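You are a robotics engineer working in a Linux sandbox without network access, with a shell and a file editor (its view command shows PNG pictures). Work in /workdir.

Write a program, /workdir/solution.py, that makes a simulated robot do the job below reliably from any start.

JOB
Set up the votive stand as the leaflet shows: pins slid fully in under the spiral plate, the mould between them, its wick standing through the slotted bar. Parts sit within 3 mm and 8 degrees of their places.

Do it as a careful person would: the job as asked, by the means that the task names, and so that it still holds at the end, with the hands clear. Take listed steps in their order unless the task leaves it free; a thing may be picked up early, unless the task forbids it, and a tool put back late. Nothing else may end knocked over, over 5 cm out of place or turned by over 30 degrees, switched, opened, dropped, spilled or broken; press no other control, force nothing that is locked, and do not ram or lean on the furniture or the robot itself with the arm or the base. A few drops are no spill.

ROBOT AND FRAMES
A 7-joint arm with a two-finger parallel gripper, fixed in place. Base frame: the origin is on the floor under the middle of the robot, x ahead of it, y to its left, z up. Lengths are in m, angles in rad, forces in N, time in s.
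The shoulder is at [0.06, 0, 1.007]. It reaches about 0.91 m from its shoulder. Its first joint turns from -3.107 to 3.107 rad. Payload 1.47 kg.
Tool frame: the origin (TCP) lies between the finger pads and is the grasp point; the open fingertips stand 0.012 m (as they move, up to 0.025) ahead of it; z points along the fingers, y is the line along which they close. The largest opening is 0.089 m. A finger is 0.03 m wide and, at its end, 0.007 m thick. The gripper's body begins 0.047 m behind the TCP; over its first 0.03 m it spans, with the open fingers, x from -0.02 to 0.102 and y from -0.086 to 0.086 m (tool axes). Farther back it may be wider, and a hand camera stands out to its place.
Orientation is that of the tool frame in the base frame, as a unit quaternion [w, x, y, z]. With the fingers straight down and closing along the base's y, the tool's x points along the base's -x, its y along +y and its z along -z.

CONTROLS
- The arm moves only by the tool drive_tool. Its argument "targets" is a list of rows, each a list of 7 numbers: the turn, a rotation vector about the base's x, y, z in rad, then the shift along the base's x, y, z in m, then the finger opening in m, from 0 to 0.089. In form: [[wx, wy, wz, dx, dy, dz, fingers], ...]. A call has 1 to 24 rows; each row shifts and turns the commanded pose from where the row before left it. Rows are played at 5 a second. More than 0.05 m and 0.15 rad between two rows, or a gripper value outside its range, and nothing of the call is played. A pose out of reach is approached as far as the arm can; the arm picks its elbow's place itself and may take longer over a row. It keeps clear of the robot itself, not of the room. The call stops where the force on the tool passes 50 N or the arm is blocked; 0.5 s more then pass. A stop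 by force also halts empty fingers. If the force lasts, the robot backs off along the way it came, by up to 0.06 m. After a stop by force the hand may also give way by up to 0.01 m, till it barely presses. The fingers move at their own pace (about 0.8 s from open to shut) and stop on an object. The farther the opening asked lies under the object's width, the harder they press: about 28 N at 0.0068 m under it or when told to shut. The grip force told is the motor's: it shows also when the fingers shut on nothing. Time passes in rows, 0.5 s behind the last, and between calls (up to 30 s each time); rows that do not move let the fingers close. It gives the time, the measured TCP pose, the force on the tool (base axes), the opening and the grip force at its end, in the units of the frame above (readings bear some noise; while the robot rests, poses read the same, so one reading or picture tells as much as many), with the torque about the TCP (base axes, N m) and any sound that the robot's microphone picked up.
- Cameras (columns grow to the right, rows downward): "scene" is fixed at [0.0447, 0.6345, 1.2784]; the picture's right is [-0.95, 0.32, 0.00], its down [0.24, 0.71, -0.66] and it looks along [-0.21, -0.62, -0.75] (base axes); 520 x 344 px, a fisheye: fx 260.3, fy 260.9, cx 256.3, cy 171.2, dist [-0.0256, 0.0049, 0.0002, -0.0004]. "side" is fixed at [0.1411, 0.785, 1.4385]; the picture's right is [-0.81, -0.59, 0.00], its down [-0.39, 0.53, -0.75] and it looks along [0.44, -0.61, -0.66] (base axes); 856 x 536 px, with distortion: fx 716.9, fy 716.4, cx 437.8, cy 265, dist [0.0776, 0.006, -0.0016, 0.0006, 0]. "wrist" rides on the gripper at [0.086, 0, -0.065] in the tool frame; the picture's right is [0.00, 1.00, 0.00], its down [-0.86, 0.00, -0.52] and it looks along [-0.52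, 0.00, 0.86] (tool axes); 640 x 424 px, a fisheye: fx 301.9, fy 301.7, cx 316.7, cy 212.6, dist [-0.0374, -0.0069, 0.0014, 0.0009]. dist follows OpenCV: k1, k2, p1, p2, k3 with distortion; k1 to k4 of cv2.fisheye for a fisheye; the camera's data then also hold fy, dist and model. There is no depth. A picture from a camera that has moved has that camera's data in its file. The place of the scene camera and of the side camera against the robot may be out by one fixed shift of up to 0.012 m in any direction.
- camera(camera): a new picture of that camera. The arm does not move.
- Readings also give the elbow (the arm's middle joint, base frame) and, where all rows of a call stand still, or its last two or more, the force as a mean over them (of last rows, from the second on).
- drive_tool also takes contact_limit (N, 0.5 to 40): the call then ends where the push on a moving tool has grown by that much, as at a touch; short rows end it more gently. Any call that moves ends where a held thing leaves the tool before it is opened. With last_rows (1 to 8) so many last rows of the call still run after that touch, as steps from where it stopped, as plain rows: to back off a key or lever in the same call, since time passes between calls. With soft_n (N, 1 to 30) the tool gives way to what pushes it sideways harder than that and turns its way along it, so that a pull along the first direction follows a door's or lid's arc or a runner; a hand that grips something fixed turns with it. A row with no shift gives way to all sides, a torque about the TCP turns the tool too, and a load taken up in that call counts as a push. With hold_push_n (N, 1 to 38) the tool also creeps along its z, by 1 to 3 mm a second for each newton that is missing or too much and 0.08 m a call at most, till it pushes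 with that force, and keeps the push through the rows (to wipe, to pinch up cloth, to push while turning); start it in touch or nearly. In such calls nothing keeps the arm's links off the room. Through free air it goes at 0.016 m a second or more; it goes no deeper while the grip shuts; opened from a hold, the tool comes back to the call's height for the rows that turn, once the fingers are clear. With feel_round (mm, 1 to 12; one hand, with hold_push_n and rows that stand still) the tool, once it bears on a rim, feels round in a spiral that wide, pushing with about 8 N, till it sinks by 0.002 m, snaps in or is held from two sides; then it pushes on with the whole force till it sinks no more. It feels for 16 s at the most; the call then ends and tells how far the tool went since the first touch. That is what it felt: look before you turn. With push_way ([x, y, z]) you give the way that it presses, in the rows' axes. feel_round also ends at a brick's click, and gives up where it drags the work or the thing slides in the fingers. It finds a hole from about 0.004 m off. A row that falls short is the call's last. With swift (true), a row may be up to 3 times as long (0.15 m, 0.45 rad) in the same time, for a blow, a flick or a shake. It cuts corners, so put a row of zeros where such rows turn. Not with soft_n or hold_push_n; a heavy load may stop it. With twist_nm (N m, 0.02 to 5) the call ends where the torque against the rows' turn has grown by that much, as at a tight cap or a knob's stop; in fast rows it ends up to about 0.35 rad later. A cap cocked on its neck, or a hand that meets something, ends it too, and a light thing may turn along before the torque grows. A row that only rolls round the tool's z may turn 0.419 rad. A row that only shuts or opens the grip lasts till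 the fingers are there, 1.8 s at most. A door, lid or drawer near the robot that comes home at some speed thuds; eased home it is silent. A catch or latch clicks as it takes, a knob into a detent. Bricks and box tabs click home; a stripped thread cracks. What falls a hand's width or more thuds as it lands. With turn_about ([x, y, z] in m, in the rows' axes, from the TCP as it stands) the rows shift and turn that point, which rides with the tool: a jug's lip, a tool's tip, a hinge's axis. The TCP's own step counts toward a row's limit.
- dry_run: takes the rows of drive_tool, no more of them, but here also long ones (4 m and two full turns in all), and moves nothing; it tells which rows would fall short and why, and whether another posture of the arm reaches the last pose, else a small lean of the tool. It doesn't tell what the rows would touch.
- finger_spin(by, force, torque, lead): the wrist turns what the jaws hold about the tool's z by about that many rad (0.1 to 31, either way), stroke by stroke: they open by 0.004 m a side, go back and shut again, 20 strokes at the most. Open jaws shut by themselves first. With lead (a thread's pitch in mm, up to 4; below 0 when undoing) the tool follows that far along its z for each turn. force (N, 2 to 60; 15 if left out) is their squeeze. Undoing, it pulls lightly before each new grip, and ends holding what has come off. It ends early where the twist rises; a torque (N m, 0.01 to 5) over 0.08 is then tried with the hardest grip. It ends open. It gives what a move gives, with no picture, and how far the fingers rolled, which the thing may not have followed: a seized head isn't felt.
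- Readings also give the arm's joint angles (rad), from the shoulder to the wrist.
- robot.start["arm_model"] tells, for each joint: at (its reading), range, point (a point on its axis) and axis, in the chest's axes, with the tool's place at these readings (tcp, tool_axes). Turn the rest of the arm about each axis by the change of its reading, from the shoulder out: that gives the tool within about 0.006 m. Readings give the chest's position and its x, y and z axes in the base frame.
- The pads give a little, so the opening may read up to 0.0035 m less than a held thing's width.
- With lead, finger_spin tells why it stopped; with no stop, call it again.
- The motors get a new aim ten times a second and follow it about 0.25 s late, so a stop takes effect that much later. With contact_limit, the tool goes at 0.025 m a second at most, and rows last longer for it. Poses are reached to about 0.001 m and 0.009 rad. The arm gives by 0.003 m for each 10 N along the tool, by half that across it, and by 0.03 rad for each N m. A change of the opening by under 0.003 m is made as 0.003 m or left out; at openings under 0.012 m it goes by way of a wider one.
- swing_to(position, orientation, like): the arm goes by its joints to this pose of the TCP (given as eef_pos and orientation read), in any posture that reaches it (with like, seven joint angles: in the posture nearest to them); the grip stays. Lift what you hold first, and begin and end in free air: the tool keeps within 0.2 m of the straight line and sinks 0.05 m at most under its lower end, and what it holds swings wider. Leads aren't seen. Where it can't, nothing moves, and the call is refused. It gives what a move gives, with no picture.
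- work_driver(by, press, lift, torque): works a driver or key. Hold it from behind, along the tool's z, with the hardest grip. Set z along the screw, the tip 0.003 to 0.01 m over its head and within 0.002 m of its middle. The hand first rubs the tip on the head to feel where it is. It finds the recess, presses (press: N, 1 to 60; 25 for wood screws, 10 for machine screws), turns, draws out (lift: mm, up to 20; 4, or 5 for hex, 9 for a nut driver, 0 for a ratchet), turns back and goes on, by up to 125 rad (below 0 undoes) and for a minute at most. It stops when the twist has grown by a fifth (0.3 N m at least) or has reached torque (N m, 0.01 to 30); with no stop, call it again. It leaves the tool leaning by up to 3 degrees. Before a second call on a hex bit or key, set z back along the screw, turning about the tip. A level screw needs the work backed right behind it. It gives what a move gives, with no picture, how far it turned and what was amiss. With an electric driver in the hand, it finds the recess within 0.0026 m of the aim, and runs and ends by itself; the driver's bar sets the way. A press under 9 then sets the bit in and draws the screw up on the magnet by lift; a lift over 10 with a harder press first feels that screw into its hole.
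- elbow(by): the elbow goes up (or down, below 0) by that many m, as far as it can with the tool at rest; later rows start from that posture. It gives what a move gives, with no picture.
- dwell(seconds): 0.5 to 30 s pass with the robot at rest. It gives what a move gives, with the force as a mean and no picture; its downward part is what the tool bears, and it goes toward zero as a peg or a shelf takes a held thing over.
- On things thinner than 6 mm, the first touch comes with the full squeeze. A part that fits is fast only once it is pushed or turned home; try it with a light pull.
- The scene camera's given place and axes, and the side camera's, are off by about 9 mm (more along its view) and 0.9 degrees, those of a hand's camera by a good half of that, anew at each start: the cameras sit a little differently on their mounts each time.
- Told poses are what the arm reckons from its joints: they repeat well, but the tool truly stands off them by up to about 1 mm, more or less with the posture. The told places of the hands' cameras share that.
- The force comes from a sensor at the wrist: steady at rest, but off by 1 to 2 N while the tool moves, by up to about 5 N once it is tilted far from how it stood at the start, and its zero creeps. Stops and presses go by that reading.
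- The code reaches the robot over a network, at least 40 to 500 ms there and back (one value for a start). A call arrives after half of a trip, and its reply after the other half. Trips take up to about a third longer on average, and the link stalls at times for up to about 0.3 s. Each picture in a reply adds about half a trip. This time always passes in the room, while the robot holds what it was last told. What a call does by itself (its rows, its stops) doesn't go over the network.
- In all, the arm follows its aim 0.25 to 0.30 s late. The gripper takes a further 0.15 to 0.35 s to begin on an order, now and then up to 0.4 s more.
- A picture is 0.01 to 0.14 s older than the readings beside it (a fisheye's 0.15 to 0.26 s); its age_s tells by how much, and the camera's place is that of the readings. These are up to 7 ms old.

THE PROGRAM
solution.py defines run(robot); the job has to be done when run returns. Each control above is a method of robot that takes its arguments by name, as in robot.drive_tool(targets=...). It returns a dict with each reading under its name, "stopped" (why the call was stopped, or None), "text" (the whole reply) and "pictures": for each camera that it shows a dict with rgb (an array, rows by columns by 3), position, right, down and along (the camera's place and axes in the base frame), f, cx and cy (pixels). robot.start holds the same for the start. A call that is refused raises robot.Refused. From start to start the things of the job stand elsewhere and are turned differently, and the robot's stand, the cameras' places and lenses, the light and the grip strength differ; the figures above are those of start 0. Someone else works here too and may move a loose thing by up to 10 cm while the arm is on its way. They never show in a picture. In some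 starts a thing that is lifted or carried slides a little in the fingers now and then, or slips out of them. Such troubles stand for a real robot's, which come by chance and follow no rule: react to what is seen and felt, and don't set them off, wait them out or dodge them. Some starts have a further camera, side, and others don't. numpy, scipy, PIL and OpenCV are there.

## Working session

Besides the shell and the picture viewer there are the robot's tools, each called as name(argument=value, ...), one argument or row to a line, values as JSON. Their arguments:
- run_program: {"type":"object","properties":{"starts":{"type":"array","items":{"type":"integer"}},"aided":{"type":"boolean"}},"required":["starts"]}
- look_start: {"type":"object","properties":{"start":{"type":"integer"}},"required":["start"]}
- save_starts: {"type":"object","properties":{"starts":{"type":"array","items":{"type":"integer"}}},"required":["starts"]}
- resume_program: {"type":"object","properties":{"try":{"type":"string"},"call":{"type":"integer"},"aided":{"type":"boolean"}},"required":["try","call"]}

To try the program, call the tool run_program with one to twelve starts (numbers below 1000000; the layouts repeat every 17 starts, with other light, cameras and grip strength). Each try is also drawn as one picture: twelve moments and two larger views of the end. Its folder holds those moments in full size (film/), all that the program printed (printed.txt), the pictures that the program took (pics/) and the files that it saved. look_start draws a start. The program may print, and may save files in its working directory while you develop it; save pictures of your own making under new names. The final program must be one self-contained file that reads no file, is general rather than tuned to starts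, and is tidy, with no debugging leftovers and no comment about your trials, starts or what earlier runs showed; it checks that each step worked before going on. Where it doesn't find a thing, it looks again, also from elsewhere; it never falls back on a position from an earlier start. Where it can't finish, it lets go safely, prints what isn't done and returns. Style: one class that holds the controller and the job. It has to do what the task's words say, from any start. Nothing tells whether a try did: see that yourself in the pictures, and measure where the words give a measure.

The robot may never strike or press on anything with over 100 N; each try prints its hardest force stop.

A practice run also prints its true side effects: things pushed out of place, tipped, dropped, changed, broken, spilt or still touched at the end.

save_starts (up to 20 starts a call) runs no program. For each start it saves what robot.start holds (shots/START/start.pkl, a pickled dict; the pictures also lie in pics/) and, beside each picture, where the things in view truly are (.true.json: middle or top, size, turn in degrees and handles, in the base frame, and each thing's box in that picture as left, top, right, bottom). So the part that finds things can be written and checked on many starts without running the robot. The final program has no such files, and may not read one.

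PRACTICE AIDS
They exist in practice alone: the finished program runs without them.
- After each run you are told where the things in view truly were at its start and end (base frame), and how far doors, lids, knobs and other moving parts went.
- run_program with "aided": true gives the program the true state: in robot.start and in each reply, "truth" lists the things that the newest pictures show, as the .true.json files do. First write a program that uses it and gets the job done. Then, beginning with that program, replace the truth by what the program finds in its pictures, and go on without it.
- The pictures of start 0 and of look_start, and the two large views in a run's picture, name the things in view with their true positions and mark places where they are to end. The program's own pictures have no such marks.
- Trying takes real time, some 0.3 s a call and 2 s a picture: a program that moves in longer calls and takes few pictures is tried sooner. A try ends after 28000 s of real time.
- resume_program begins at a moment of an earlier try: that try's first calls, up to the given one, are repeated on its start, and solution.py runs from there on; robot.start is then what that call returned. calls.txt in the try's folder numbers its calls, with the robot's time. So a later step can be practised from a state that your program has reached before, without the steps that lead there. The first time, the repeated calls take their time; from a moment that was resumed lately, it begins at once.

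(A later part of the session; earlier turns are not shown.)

```bash
cd /workdir; wc -l dev/*.py; cat dev/part1.py
```

```text
    31 dev/cam.py
    29 dev/collect.py
    13 dev/crop.py
    42 dev/ctl.py
    94 dev/debug.py
    97 dev/fit0.py
    14 dev/layouts.py
    11 dev/mont.py
    29 dev/off.py
   659 dev/part1.py
   528 dev/part1_old.py
   635 dev/part2.py
   429 dev/part2_old.py
    13 dev/show.py
    99 dev/stray.py
    26 dev/t_hunt.py
  2749 total
"""Sets up the votive stand: pins, spiral plate, mould, wick and slotted bar.

The hand camera is calibrated on the stand's base. Every part is then found by
fitting its outline to pictures, followed in the fingers, put down by touch and
checked in its place. A part that falls is searched for, stood up and fitted
again. Lengths are in mm and angles in degrees throughout; poses are 4 x 4
matrices, and a part's origin is the middle of its underside.
"""
import itertools
from types import SimpleNamespace

import cv2
import numpy as np
from numpy.linalg import inv, norm
from scipy.spatial.transform import Rotation

BENCH = 720.0                       # nominal bench height, measured anew at the base
BASE_TOP, SLOT_FLOOR = 10.0, 3.0    # heights over the bench
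SLOT_INNER, SLOT_OUTER, SLOT_WIDTH = 25.0, 56.0, 14.0
PIN_FOOT, PIN_HEIGHT, PIN_HOME = 13.0, 32.0, 31.5
PLATE_THICKNESS, TAB_ANGLE = 6.0, -15.5
MOULD_HEIGHT, MOULD_FLOOR = 50.0, 6.0
WICK_HEIGHT = 78.0
BAR_REST, WICK_REST = 12.0, 4.0     # how high these two wait on their holders
CAMERA_SEAT = np.array([86.0, 0.0, -64.0])      # in the tool frame
CAMERA_AXIS = np.array([-0.517, 0.0, 0.856])
SHOULDER = np.array([60.0, 0.0, 1007.0])
ARM_LENGTH, WRIST_OFFSET, HAND_LENGTH = 649.0, 76.0, 247.0
TURN_STEP = 0.5                     # the arm settles in steps of 1 mm and of this angle


# ---------------------------------------------------------------- geometry

def frame(x=0.0, y=0.0, z=0.0, yaw=0.0):
    """A level pose."""
    return offset([x, y, z, 0.0, 0.0, yaw])


def offset(change):
    """The pose given by a shift and a rotation vector."""
    pose = np.eye(4)
    pose[:3, :3] = Rotation.from_rotvec(change[3:6], degrees=True).as_matrix()
    pose[:3, 3] = change[:3]
    return pose


def pitched(angle):
    """The tool pointing down, leant by an angle that raises its camera side."""
    return offset([0, 0, 0, 0, -angle, 0]) @ np.diag([1.0, -1.0, -1.0, 1.0])


def apply(pose, points):
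    return np.asarray(points, float) @ pose[:3, :3].T + pose[:3, 3]


def unit(vectors):
    return vectors / np.maximum(norm(vectors, axis=-1, keepdims=True), 1e-9)


def wrap(angle, period=360.0):
    return (angle + period / 2) % period - period / 2


def bearing(vector):
    return np.degrees(np.arctan2(vector[1], vector[0]))


def yaw_of(pose):
    return bearing(pose[:, 0])


def lean_of(pose):
    return np.degrees(np.arccos(np.clip(pose[2, 2], -1, 1)))


def apart(a, b):
    """Level distance between two poses."""
    return norm(a[:2, 3] - b[:2, 3])


def turn_between(a, b):
    """The rotation vector, in base axes, that takes pose a to pose b."""
    return Rotation.from_matrix(b[:3, :3] @ a[:3, :3].T).as_rotvec(degrees=True)


def turned(pose, turn):
    """A pose turned about its own origin by a rotation vector in base axes."""
    return offset([*pose[:3, 3], *turn]) @ frame(*-pose[:3, 3]) @ pose


def at_height(pose, z):
    return frame(z=z - pose[2, 3]) @ pose


def azimuth(pose):
    """The direction in which the arm stretches to a pose."""
    return bearing(pose[:3, 3] - SHOULDER)


def twist(tool):
    """How far the hand is turned from the arm's direction; the wrist stops short of half a turn."""
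    return wrap(yaw_of(tool) - azimuth(tool))


def in_reach(tool, margin=8.0):
    wrist = apply(tool, [0, 0, -HAND_LENGTH]) - SHOULDER
    along = wrist @ tool[:3, 2]
    stretch = np.hypot(along, norm(wrist - along * tool[:3, 2]) - WRIST_OFFSET)
    return stretch <= ARM_LENGTH - margin and norm(wrist) > 300 and abs(twist(tool)) <= 166


def way_out(tool):
    """The steepest way up on which the open fingers do not move sideways."""
    return unit([0, 0, 1] - tool[2, 1] * tool[:3, 1])


def route(start, goal, pace):
    """Tool poses along a straight move, on which the wrist turns within its range."""
    headings = [azimuth(pose) + twist(pose) for pose in (start, goal)]
    first, last = (inv(frame(*pose[:3, 3], heading)) @ pose for pose, heading in zip((start, goal), headings))
    lean, shift, swing = turn_between(first, last), goal[:3, 3] - start[:3, 3], headings[1] - headings[0]
    count = int(np.ceil(max(norm(shift) / pace, np.hypot(norm(lean), swing) / min(7.5, 2 + pace / 5), 1) - 1e-6))
    return [frame(*(start[:3, 3] + t * shift), headings[0] + t * swing) @ offset([0, 0, 0, *(t * lean)]) @ first
            for t in np.arange(1, count + 1) / count]


def box(low, high, yaw=0.0):
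    """A box as (pose of its middle, half sizes)."""
    low, high = np.array(low, float), np.array(high, float)
    return frame(yaw=yaw) @ frame(*(low + high) / 2), np.abs(high - low) / 2


def drum(radius, bottom, top):
    """Four boxes that enclose a cylinder."""
    side = radius * np.tan(np.pi / 8)
    return [box((-radius, -side, bottom), (radius, side, top), yaw) for yaw in (0, 45, 90, 135)]


def placed(pose, boxes):
    return [(pose @ middle, half) for middle, half in boxes]


def corners(solid):
    return apply(solid[0], solid[1] * np.array(list(itertools.product((-1, 1), repeat=3))))


def heights(boxes):
    """The lowest and the highest level of some boxes."""
    levels = [corners(solid)[:, 2] for solid in boxes]
    return np.min(levels), np.max(levels)


def hidden(eye, points, boxes):
    """Which points are screened from the eye by one of the boxes."""
    covered = np.zeros(points.shape[:-1], bool)
    for middle, half in boxes:
        start = (eye - middle[:3, 3]) @ middle[:3, :3]
        way = (points - eye) @ middle[:3, :3] + 1e-9
        a, b = (-half - start) / way, (half - start) / way
        enter, leave = np.minimum(a, b).max(-1), np.maximum(a, b).min(-1)
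        covered |= (enter < leave) & (enter < 1) & (enter > 0)
    return covered


def clearance(boxes, others):
    """The least gap between two sets of boxes, by separating axes."""
    a, b = np.array([m for m, _ in boxes])[:, None], np.array([m for m, _ in others])[None]
    half_a, half_b = np.array([h for _, h in boxes])[:, None], np.array([h for _, h in others])[None]
    a, b = np.broadcast_arrays(a, b)
    axes_a, axes_b = a[..., :3, :3].swapaxes(-1, -2), b[..., :3, :3].swapaxes(-1, -2)
    crossed = np.cross(axes_a[..., None, :], axes_b[..., None, :, :]).reshape(*a.shape[:2], 9, 3)
    axes = np.concatenate([axes_a, axes_b, unit(crossed)], -2)
    gaps = (np.abs(axes @ (a - b)[..., :3, 3:])
            - np.abs(axes @ a[..., :3, :3]) @ half_a[..., None]
            - np.abs(axes @ b[..., :3, :3]) @ half_b[..., None])
    return np.where(norm(axes, axis=-1) > 0.5, gaps[..., 0], -np.inf).max(-1).min()


def fingertip(opening):
    """How far the fingertips stand ahead of the TCP; they swing on 55 mm links."""
    return np.sqrt(55.0 ** 2 - (opening / 2 - 9.0) ** 2) - 30.0


def finger_boxes(opening):
    tip, pad = fingertip(opening), opening / 2
    sections = ((15, 7.5, tip - 18, tip), (15, 13, tip - 40, tip - 18),
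                (18, 24, tip - 75, tip - 38), (18, 42, -100, tip - 52))
    return [box((-x, side * pad, back), (x, side * (pad + y), front))
            for side in (1, -1) for x, y, back, front in sections]


def hand_boxes(opening):
    """Fingers, body, camera and the housing on the back of the gripper."""
    return finger_boxes(opening) + [
        box((-40, -55, -250), (40, 55, -62)), box((40, -18, -110), (104, 18, -47)),
        box((-70, -35, -170), (-30, 35, -90))]


# ---------------------------------------------------------------- the parts' shapes
# An outline is (points, tangents), run so that its colour lies to the left as the eye sees it.

def circle(radius, z, count=48, middle=(0.0, 0.0), first=0.0, last=360.0):
    angles = np.radians(np.linspace(first, last, count, endpoint=False))
    return np.c_[middle[0] + radius * np.cos(angles), middle[1] + radius * np.sin(angles),
                 np.full(count, float(z))]


def rectangle(x0, x1, width, z):
    return np.array([[x0, -width / 2, z], [x1, -width / 2, z], [x1, width / 2, z], [x0, width / 2, z]])


def lattice(xs, ys, zs):
    return np.array(list(itertools.product(xs, ys, zs)), float)


def trace(polygon, spacing):
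    """Samples along a closed polygon that keep away from its corners."""
    points, tangents = [], []
    for a, b in zip(polygon, np.roll(polygon, -1, 0)):
        count = max(1, int(norm(b - a) / spacing) - 1)
        points.append(a + (b - a) * np.arange(1, count + 1)[:, None] / (count + 1))
        tangents.append(np.tile(unit(b - a), (count, 1)))
    return np.vstack(points), np.vstack(tangents)


def silhouette(vertices, eye, spacing):
    """The outline of a convex solid."""
    ahead = unit(vertices.mean(0) - eye)
    right = unit(np.cross(ahead, [0.31, 0.83, 0.47]))
    seen = (vertices - eye) @ np.array([right, np.cross(right, ahead), ahead]).T
    flat = (1000 * seen[:, :2] / seen[:, 2:]).astype(np.float32)
    return trace(vertices[cv2.convexHull(flat, returnPoints=False).ravel()], spacing)


def join(outlines):
    return tuple(np.vstack(column) for column in zip(*outlines))


def only(outline, keep):
    return outline[0][keep], outline[1][keep]


def spiral_slot(quarter):
    """One slot of the plate, clockwise: its middle runs from radius 32 to 46 within one radian."""
    angles = np.linspace(0, 1, 14)
    middle = (32 + 14 * angles)[:, None] * np.c_[np.cos(angles), np.sin(angles)]
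    along = unit(np.gradient(middle, axis=0, edge_order=2))
    out = 4.7 * np.c_[along[:, 1], -along[:, 0]]
    heights = np.full((13, 1), PLATE_THICKNESS)
    ends = [circle(4.7, PLATE_THICKNESS, 6, middle[k], bearing(s * out[k]), bearing(s * out[k]) + 180)
            for k, s in ((-1, 1), (0, -1))]
    ring = np.vstack([np.c_[(middle + out)[:-1], heights], ends[0],
                      np.c_[(middle - out)[:0:-1], heights], ends[1]])
    return apply(frame(yaw=90 * quarter), ring[::-1])


BASE_SLOTS = join([trace(apply(frame(yaw=yaw), rectangle(SLOT_INNER, SLOT_OUTER, SLOT_WIDTH, BASE_TOP)), 2.0)
                   for yaw in (0, 90, 180, 270)])
PLATE_FACE = join([trace(ring, 4.0) for ring in
                   [circle(58, PLATE_THICKNESS, 80), circle(12, PLATE_THICKNESS, 24)[::-1]]
                   + [spiral_slot(quarter) for quarter in range(4)]])
TAB = box((52, -5, 0), (76, 5, 26), TAB_ANGLE)
FOOT = box((-6.5, -6.5, 0), (6.5, 6.5, 6))
SHAFT = drum(4.2, 6, PIN_HEIGHT)
BLADE = box((-6.15, -0.7, 3), (6.15, 0.7, WICK_HEIGHT))
BAR = box((-45, -8, 0), (45, 8, 7))


def base_outline(eye):
    return BASE_SLOTS


def pin_outline(eye):
    """The black foot and the shaft before it."""
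    foot = silhouette(corners(FOOT), eye, 1.0)
    shaft = silhouette(np.vstack([circle(4, 6, 20), circle(4, 29, 20)]), eye, 1.5)
    on_foot = hidden(eye, eye + 2 * (shaft[0] - eye), [box((-5.7, -5.7, 0), (5.7, 5.7, 6))])
    return join([only(foot, ~hidden(eye, foot[0], SHAFT)), only((shaft[0], -shaft[1]), on_foot)])


def whole_pin_outline(eye):
    foot = silhouette(corners(FOOT), eye, 1.5)
    shaft = silhouette(np.vstack([circle(4, 6, 20), circle(4, 28, 20), circle(2.5, PIN_HEIGHT, 10)]), eye, 1.5)
    return join([only(foot, ~hidden(eye, foot[0], SHAFT)), only(shaft, ~hidden(eye, shaft[0], [FOOT]))])


def pin_top_outline(eye):
    return trace(circle(2.6, PIN_HEIGHT, 14), 2.0)


def plate_outline(eye):
    face = only(PLATE_FACE, ~hidden(eye, PLATE_FACE[0], [(TAB[0], TAB[1] + 1.5)]))
    tab = silhouette(corners(TAB), eye, 2.0)
    return join([face, only(tab, ~hidden(eye, eye + 2 * (tab[0] - eye), drum(59, -1, 6)))])


def mould_outline(eye, squeeze=1.0):
    rings = np.vstack([circle(26.8, 0.5), circle(26.8, MOULD_HEIGHT - 0.5)]) * [1, squeeze, 1]
    return silhouette(apply(frame(yaw=bearing(eye)), rings), eye, 3.0)


def held_mould_outline(eye):
    """The soft mould as the hand's camera sees it between the fingers."""
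    return mould_outline(eye, 0.93)


def whole_mould_outline(eye):
    mouth = [trace(circle(21, MOULD_HEIGHT)[::-1], 3.0)] if eye[2] > MOULD_HEIGHT + 20 else []
    return join([mould_outline(eye), *mouth])


def wick_outline(eye):
    """The upper half of the blade, which stands clear of the holder."""
    blade = silhouette(corners((BLADE[0] @ frame(z=20), BLADE[1] - [0, 0, 20])), eye, 1.5)
    return only(blade, blade[0][:, 2] > 44)


def wick_foot_outline(eye):
    foot = trace(circle(9, 1, 32)[::-1], 2.0)
    return only(foot, ~hidden(eye, foot[0], [(BLADE[0], BLADE[1] + 1)]))


def whole_wick_outline(eye):
    blade = silhouette(corners(BLADE), eye, 3.0)
    foot = silhouette(np.vstack([circle(9, 0, 20), circle(9, 1, 20)]), eye, 2.0)
    return join([only(blade, blade[0][:, 2] > 5), only(foot, ~hidden(eye, foot[0], [BLADE]))])


def bar_outline(eye):
    slot = rectangle(-8, 8, 3, 7)[::-1] if eye[2] > 3.5 else rectangle(-8, 8, 3, 0)
    return join([silhouette(corners(BAR), eye, 2.0), trace(slot, 1.5)])


# How things are recognised: an outline and the hue in which it stands out ("any" takes all edges).
LOOKS = {"base": (base_outline, "dark"), "pin": (pin_outline, "dark"), "plate": (plate_outline, "orange"),
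         "mould": (mould_outline, "pink"), "wick": (wick_outline, "orange"), "bar": (bar_outline, "blue"),
         "held mould": (held_mould_outline, "pink"), "held wick": (wick_foot_outline, "orange"),
         "stray pin": (whole_pin_outline, "any"), "stray mould": (whole_mould_outline, "any"),
         "stray wick": (whole_wick_outline, "any"),
         "seated pin": (pin_top_outline, "blue"), "seated wick": (whole_wick_outline, "any")}


def look_of(state, name):
    return f"{state} {name}" if f"{state} {name}" in LOOKS else name


# solid: boxes round the part; stuff: points inside it, by material; middle: its middle's height;
# period: the turn after which it looks the same; steady: the lean from which it rights itself;
# keys: what has to fit; width, gape, shut: the opening on it, before it and asked for to hold it;
# pinch, depth: the middle of the patch that the pads hold, and its reach above and below that;
# slides: how it may shift and turn in the fingers; holds: for a lying part, places on its long
# axis, each with the depth to which the pads pass it.
PARTS = {
    "pin": SimpleNamespace(
        solid=[FOOT, box((-4, -4, 0), (4, 4, PIN_HEIGHT))],
        stuff={"black": lattice((-5, 0, 5), (-5, 0, 5), (1.5, 4.5)),
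               "metal": lattice((-1.6, 1.6), (-1.6, 1.6), range(9, 31, 4))},
        middle=16.0, period=90, steady=15, keys=circle(6.5, 0, 4), width=8.0, gape=22.0, shut=0.0,
        pinch=frame(z=23), depth=9.0, slides=[1, 0.6, 0.3, 0.3, 1, 4],
        holds=[(22, 3), (28.5, 2.7), (24, 1.5), (3, 1), (3, -2)]),
    "plate": SimpleNamespace(
        solid=drum(58, 0, PLATE_THICKNESS) + [TAB],
< truncated lines 381-404 >
...ening, mount):
    """A picture of the hand camera, balanced on the grey bench and split into hues."""
    rgb = cv2.GaussianBlur(picture["rgb"].astype(np.float32), (0, 0), 0.6)
    sample = rgb[20:-60:4, 70:-70:4].reshape(-1, 3) + 1
    sample = sample[sample.sum(1) > np.percentile(sample.sum(1), 40)]
    tints = sample / sample.mean(1, keepdims=True)
    grey = np.ones(3)
    for spread in (0.25, 0.12, 0.06):
        misfit = np.abs(tints - grey).max(1)
        bench = misfit <= max(spread, np.percentile(misfit, 10))
        grey = np.median(tints[bench], 0)
    rgb /= grey * np.median(sample[bench].mean(1))
    red, green, blue = cv2.split(rgb)
    told = np.eye(4)
    told[:3, :3] = Rotation.from_matrix(
        np.array([picture["right"], picture["down"], picture["along"]]).T).as_matrix()
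    told[:3, 3] = 1000 * np.array(picture["position"])
    return SimpleNamespace(
        hues={"dark": -(red + green + blue) / 3, "orange": red - blue, "blue": blue - red,
              "pink": red + blue - 2 * green, "green": 2 * green - red - blue, "any": rgb / 8},
        told=told, pose=told @ mount, tool=tool, fingers=placed(tool, finger_boxes(opening)),
        focal=np.array([picture["f"], picture["fy"]]), centre=np.array([picture["cx"], picture["cy"]]),
        lens=np.array(picture["dist"]), size=np.array(rgb.shape[1::-1]))


def project(view, points, pose=None):
    """Pixels of base-frame points in the fisheye picture."""
    pose = view.pose if pose is None else pose
    local = (points - pose[:3, 3]) @ pose[:3, :3]
    angle = np.arctan2(norm(local[..., :2], axis=-1), local[..., 2])[..., None]
    bent = angle * np.polyval([*view.lens[3::-1], 1.0], np.minimum(angle, 1.3) ** 2)
    return unit(local[..., :2]) * bent * view.focal + view.centre


def shown(view, points, screens=()):
    """Which points lie in the picture and are covered by neither the fingers nor the screens."""
    pixels = project(view, points)
    inside = ((pixels > 5) & (pixels < view.size - [5, 28])).all(-1)
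    inside &= norm(pixels - view.centre, axis=-1) < view.focal[0]
    grown = [(middle, half + 0.7) for middle, half in [*view.fingers, *screens]]
    return inside & ~hidden(view.pose[:3, 3], points, grown)


def lookup(image, pixels):
    flat = pixels.reshape(len(pixels), -1, 2).astype(np.float32)
    return cv2.remap(image, flat, None, cv2.INTER_CUBIC).reshape(pixels.shape[:-1] + image.shape[2:])


def visible_outline(view, look, pose, screens):
    """The visible outline of a part in its own frame, with its pixels and their outward normals."""
    outline = LOOKS[look][0](apply(inv(pose), view.pose[:3, 3]))
    points, tangents = only(outline, shown(view, apply(pose, outline[0]), screens))
    pixels = project(view, apply(pose, points))
    along = unit(project(view, apply(pose, points + 0.1 * tangents)) - pixels)
    return points, pixels, np.c_[-along[:, 1], along[:, 0]]


def find_edges(view, look, pose, screens, reach):
    """For each outline point the edge next to it: (points, edge pixels, normals), and how many were tried."""
    points, pixels, normals = visible_outline(view, look, pose, screens)
    if not len(points):
        return (points, pixels, normals), 0
    steps = np.arange(-reach - 1.0, reach + 1.1, 0.5)
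    across = pixels[:, None] + steps[None, :, None] * normals[:, None]
    along = np.c_[normals[:, 1], -normals[:, 0]][:, None]
    profile = sum(lookup(view.hues[LOOKS[look][1]], across + k * along) for k in (-1, 0, 1)) / 3
    fall = profile[:, :-2] - profile[:, 2:]
    fall = fall if fall.ndim == 2 else norm(fall, axis=-1)
    before, peak, after = fall[:, :-2], fall[:, 1:-1], fall[:, 2:]
    worth = np.where((peak >= before) & (peak > after) & (peak > 0.015), peak, 0)
    best = np.arange(len(points)), np.argmax(worth * np.exp(-(steps[2:-2] / reach) ** 2), 1)
    bend = np.minimum(before[best] - 2 * peak[best] + after[best], -1e-6)
    shift = steps[2:-2][best[1]] + 0.25 * (before[best] - after[best]) / bend
    found = worth[best] > 0
    return (points[found], (pixels + shift[:, None] * normals)[found], normals[found]), len(points)


def edge_errors(view, edges, pose, camera=None):
    points, pixels, normals = edges
    return ((project(view, apply(pose, points), camera) - pixels) * normals).sum(1)


def solve(errors, values, spread, scale):
    """Robust least squares on pixel errors; the values are expected near zero, within their spread."""
    values, spread = np.array(values, float), np.array(spread, float)
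    free = np.flatnonzero(spread)
    for _ in range(3):
        now = errors(values)
        slopes = np.stack([(errors(values + step) - now) / 0.01
                           for step in 0.01 * np.eye(len(values))[free]], 1)
        weights = 2.0 / (1 + (now / scale) ** 2)
        values[free] -= np.linalg.solve(
            slopes.T @ (weights[:, None] * slopes) + np.diag(spread[free] ** -2),
            slopes.T @ (weights * now) + values[free] / spread[free] ** 2)
    return values


def refine(views, look, pose, spread, screens=(), axes=None, reaches=(4, 2, 1.5)):
    """Fits a part's pose to the edges in some views.

    spread tells how far it may shift along and turn about the given axes (its own by default).
    Returns the pose and the share of the outline that the pictures bear out.
    """
    axes = pose if axes is None else axes
    local = inv(axes) @ pose
    values = np.zeros(7)

    def errors(v):
        moved = axes @ offset(v) @ local
        return np.concatenate([edge_errors(view, edges, moved) + v[6] for view, edges in zip(views, found)])

    for reach in reaches:
        found, tried = zip(*[find_edges(view, look, axes @ offset(values) @ local, screens, reach)
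                             for view in views])
        values = solve(errors, values, [*spread, 0.2], reach / 3)
    return axes @ offset(values) @ local, np.sum(np.abs(errors(values)) < 0.8) / max(sum(tried), 12)


def search(views, look, poses, radius, step, screens=()):
    """The best of some poses, each tried on a level grid of shifts."""
    ticks = np.arange(-radius, radius + step / 2, step)
    shifts = np.stack(np.meshgrid(ticks, ticks, [0.0]), -1).reshape(-1, 3)
    scores, counts = np.zeros((len(poses), len(shifts))), np.zeros((len(poses), 1))
    for view in views:
        blur = max(0.7, 0.5 * step * view.focal[0] / norm(view.pose[:3, 3] - poses[0][:3, 3]))
        smooth = cv2.GaussianBlur(view.hues[LOOKS[look][1]], (0, 0), blur)
        slopes = [cv2.Sobel(smooth, -1, *order) * blur / 8 for order in ((1, 0), (0, 1))]
        for k, pose in enumerate(poses):
            points, _, normals = visible_outline(view, look, pose, screens)
            stride = len(points) // 70 + 1
            points, normals = points[::stride], normals[::stride]
            if len(points):
                pixels = project(view, apply(pose, points)[:, None] + shifts)
                fall = -sum(lookup(slopes[i], pixels) * normals[:, i:i + 1] for i in (0, 1))
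                scores[k] += np.tanh(fall / 0.06).sum(0)
                counts[k] += len(points)
    scores /= np.maximum(counts, 12)
    k, s = np.unravel_index(np.argmax(scores), scores.shape)
    return frame(*shifts[s]) @ poses[k], scores[k, s]


def bench_map(view, z, screens):
    """The plane at height z seen from above in 2 mm cells: its points, its hues and what is seen of it."""
    points = np.stack(np.meshgrid(np.arange(280.0, 940, 2), np.arange(-320.0, 720, 2), [z]), -1)[:, :, 0]
    pixels = project(view, points)
    hues = {name: lookup(image, pixels) for name, image in view.hues.items()}
    return points, hues, shown(view, points, screens)


def blobs(points, mask, smallest, largest):
    """Middles and long directions of the patches whose area lies between two bounds."""
    count, labels, stats, _ = cv2.connectedComponentsWithStats(mask.astype(np.uint8))
    for k in range(1, count):
        if smallest <= 4 * stats[k, cv2.CC_STAT_AREA] <= largest:
            (x, y), sides, angle = cv2.minAreaRect(points[labels == k][:, :2].astype(np.float32))
            yield frame(x, y, yaw=angle + (90 if sides[0] < sides[1] else 0))


def candidates(name, chart):
    """Places on a bench map where the colours suggest a part."""
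    points, hues, seen = chart
    light = np.maximum(-hues["dark"], 0.15)
    if name == "pin":
        around = cv2.medianBlur(np.clip(light * 128, 0, 255).astype(np.uint8), 25) / 128
        mask = (light < 0.62 * around) & (np.abs(hues["orange"]) < 0.08) & (hues["green"] < 0.05)
        return list(blobs(points, cv2.dilate((mask & seen).astype(np.uint8), np.ones((3, 3))), 120, 1100))
    hue, level, smallest, largest = {
        "base": ("green", 0.1, 5000, 20000), "plate": ("orange", 0.5, 4000, 16000),
        "mould": ("pink", 0.25, 1200, 9000), "wick": ("orange", 0.4, 150, 5000),
        "bar": ("blue", 0.25, 500, 4000)}[name]
    mask = (hues[hue] > level * light) & (light > 0.2) & seen
    return list(blobs(points, mask, smallest, largest))


def turn_to_tab(views, plate, screens):
    """The quarter turn of a plate at which the pictures show its tab."""
    def evidence(pose):
        spot = apply(pose @ frame(yaw=TAB_ANGLE), [[68, 0, 3], [72, 0, 3]])
        return sum(np.sum(shown(view, spot, screens) * (lookup(view.hues["orange"], project(view, spot)) - 0.08))
                   for view in views)

    return max((plate @ frame(yaw=yaw) for yaw in (0, 90, 180, 270)), key=evidence)


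def locate(views, name, guess, radius, screens=()):
    """Looks for an upright part at any yaw near a guess; returns its pose and the outline's support."""
    yaws = {"mould": [0], "wick": range(0, 180, 20), "bar": range(-12, 13, 3)}.get(name, range(0, 90, 6))
    pose, _ = search(views, name, [guess @ frame(yaw=yaw) for yaw in yaws], radius, max(2, radius / 7), screens)
    if name == "plate":
        pose = turn_to_tab(views, pose, screens)
    return refine(views, name, pose, [5, 5, 0, 0, 0, 15 * (name != "mould")], screens)


def material(view, name):
    """How much each pixel looks like a material, from -1 to 1."""
    def around(image):
        return cv2.medianBlur(np.clip(64 + 96 * image, 0, 255).astype(np.uint8), 51) / 96 - 2 / 3

    light = np.maximum(-view.hues["dark"], 0.15)
    orange, pink, blue = (cv2.GaussianBlur(view.hues[hue], (0, 0), 0.8) / light for hue in ("orange", "pink", "blue"))
    shade = light / np.maximum(around(light), 0.15)
    odd = np.max([np.abs(shade - 1) / 0.15, (pink - around(pink)) / 0.05, (around(orange) - orange) / 0.1], 0)
    tests = {"black": [(0.6 - shade) / 0.1, (pink + 0.2) / 0.05],
             "metal": [2 * odd - 2, (shade - 0.4) / 0.1, (pink + 0.17) / 0.05],
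             "orange": [(orange - 0.5) / 0.1], "pink": [(pink - 0.25) / 0.1], "blue": [(blue - 0.2) / 0.1],
             "brown": [(orange - 0.3) / 0.1, (pink - 0.19 * orange) / 0.05, (0.7 * orange - pink) / 0.1]}
    return np.clip(np.min(tests[name], 0), -1, 1).astype(np.float32)


def hunt(views, name, low, high, screens):
    """Finds a part that may lie in any way between two corners; returns its pose and how sure that is.

    The views vote on the material in each cell of that space. Random poses then climb towards the
    cells that suit them, and the edges in the pictures decide between the best.
    """
    part, random = PARTS[name], np.random.default_rng(0)
    cell = max(1.5, np.cbrt(np.prod(high - low) / 5e5))
    cells = np.stack(np.meshgrid(*map(np.arange, low, high, [cell] * 3), indexing="ij"), -1)
    flat, middle = cells.reshape(len(cells), -1, 3), np.array([0, 0, part.middle])
    votes = dict.fromkeys(part.stuff, 0.0)
    for view in views:
        pixels, seen = project(view, flat), shown(view, flat, screens)
        for stuff in votes:
            vote = lookup(material(view, stuff), pixels)
            votes[stuff] += (seen * (vote + np.minimum(vote, 0)) / len(views)).reshape(cells.shape[:3])
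    walled = {stuff: np.pad(volume, 1, constant_values=-2) for stuff, volume in votes.items()}

    def worth(turns, places):
        total = 0.0
        for stuff, points in part.stuff.items():
            at = (points - middle) @ turns.swapaxes(-1, -2) + places[..., None, :]
            index = np.clip(np.rint((at - low) / cell).astype(int) + 1, 0, np.array(cells.shape[:3]) + 1)
            total += walled[stuff][index[..., 0], index[..., 1], index[..., 2]].mean(-1)
        return total / len(walled)

    stuff, points = next(iter(part.stuff.items()))
    odds = np.maximum(votes[stuff].ravel(), 0).astype(float) ** 2 + 1e-9
    turns = Rotation.from_quat(random.normal(size=(40000, 4))).as_matrix()
    places = (random.choice(cells.reshape(-1, 3), len(turns), p=odds / odds.sum())
              - (turns @ random.choice(points - middle, len(turns))[..., None])[..., 0])
    for count, size in zip((600, 600, 300, 300, *[150] * 12), np.geomspace(5, 0.6, 16)):
        best = np.argsort(-worth(turns, places))[:count]
        steps = size * random.normal(size=(count, 40, 6)) * (np.arange(40) > 0)[:, None]
        nudges = Rotation.from_rotvec(3 * steps[..., 3:].reshape(-1, 3), degrees=True).as_matrix()
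        turns, places = nudges.reshape(count, 40, 3, 3) @ turns[best, None], places[best, None] + 0.6 * steps[..., :3]
        best = np.arange(count), np.argmax(worth(turns, places), 1)
        turns, places = turns[best], places[best]
    fits = []
    for k in np.argsort(-worth(turns, places))[:60:2]:
        axes = offset([*places[k], *Rotation.from_matrix(turns[k]).as_rotvec(degrees=True)])
        pose, support = refine(views, look_of("stray", name), axes @ frame(*-middle), [3, 3, 3, 8, 8, 15],
                               screens, axes, (8, 5, 3, 2, 1.5))
        fits.append((pose, support + worth(pose[:3, :3], apply(pose, middle)) / 2))
    pose, trust = max(fits, key=lambda fit: fit[1])
    if name == "bar" and lean_of(pose) > 90:
        pose = pose @ offset([0, 0, 2 * part.middle, 180, 0, 0])
    return pose, trust


def find_leaflet(views, base):
    """The leaning sheet behind the base, as a box: where its print coincides in two views."""
    prints = [cv2.GaussianBlur(v.hues["dark"], (0, 0), 1.5) - cv2.GaussianBlur(v.hues["dark"], (0, 0), 5)
              for v in views]
    across = np.arange(-400.0, 400, 4)
    sheet = np.stack(np.meshgrid([0.0], across, np.arange(20.0, 150, 4), indexing="ij"), -1)[0]
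    best = (0.0, None)
    for yaw, behind in itertools.product(range(-12, 13, 3), range(80, 220, 4)):
        pose = frame(base[0, 3] + behind, base[1, 3], base[2, 3], yaw) @ offset([0, 0, 0, 0, 30, 0])
        points = apply(pose, sheet)
        a, b = (np.tanh(lookup(image, project(view, points)) / 0.05) for image, view in zip(prints, views))
        sums = np.convolve((a * b).mean(1) - 0.02, np.ones(100) / 100, "same")
        if sums.max() > best[0]:
            best = (sums.max(), pose @ frame(y=across[np.argmax(sums)]))
    return placed(best[1], [box((-2, -218, 0), (90, 218, 300))]) if best[0] > 0.03 else []
```

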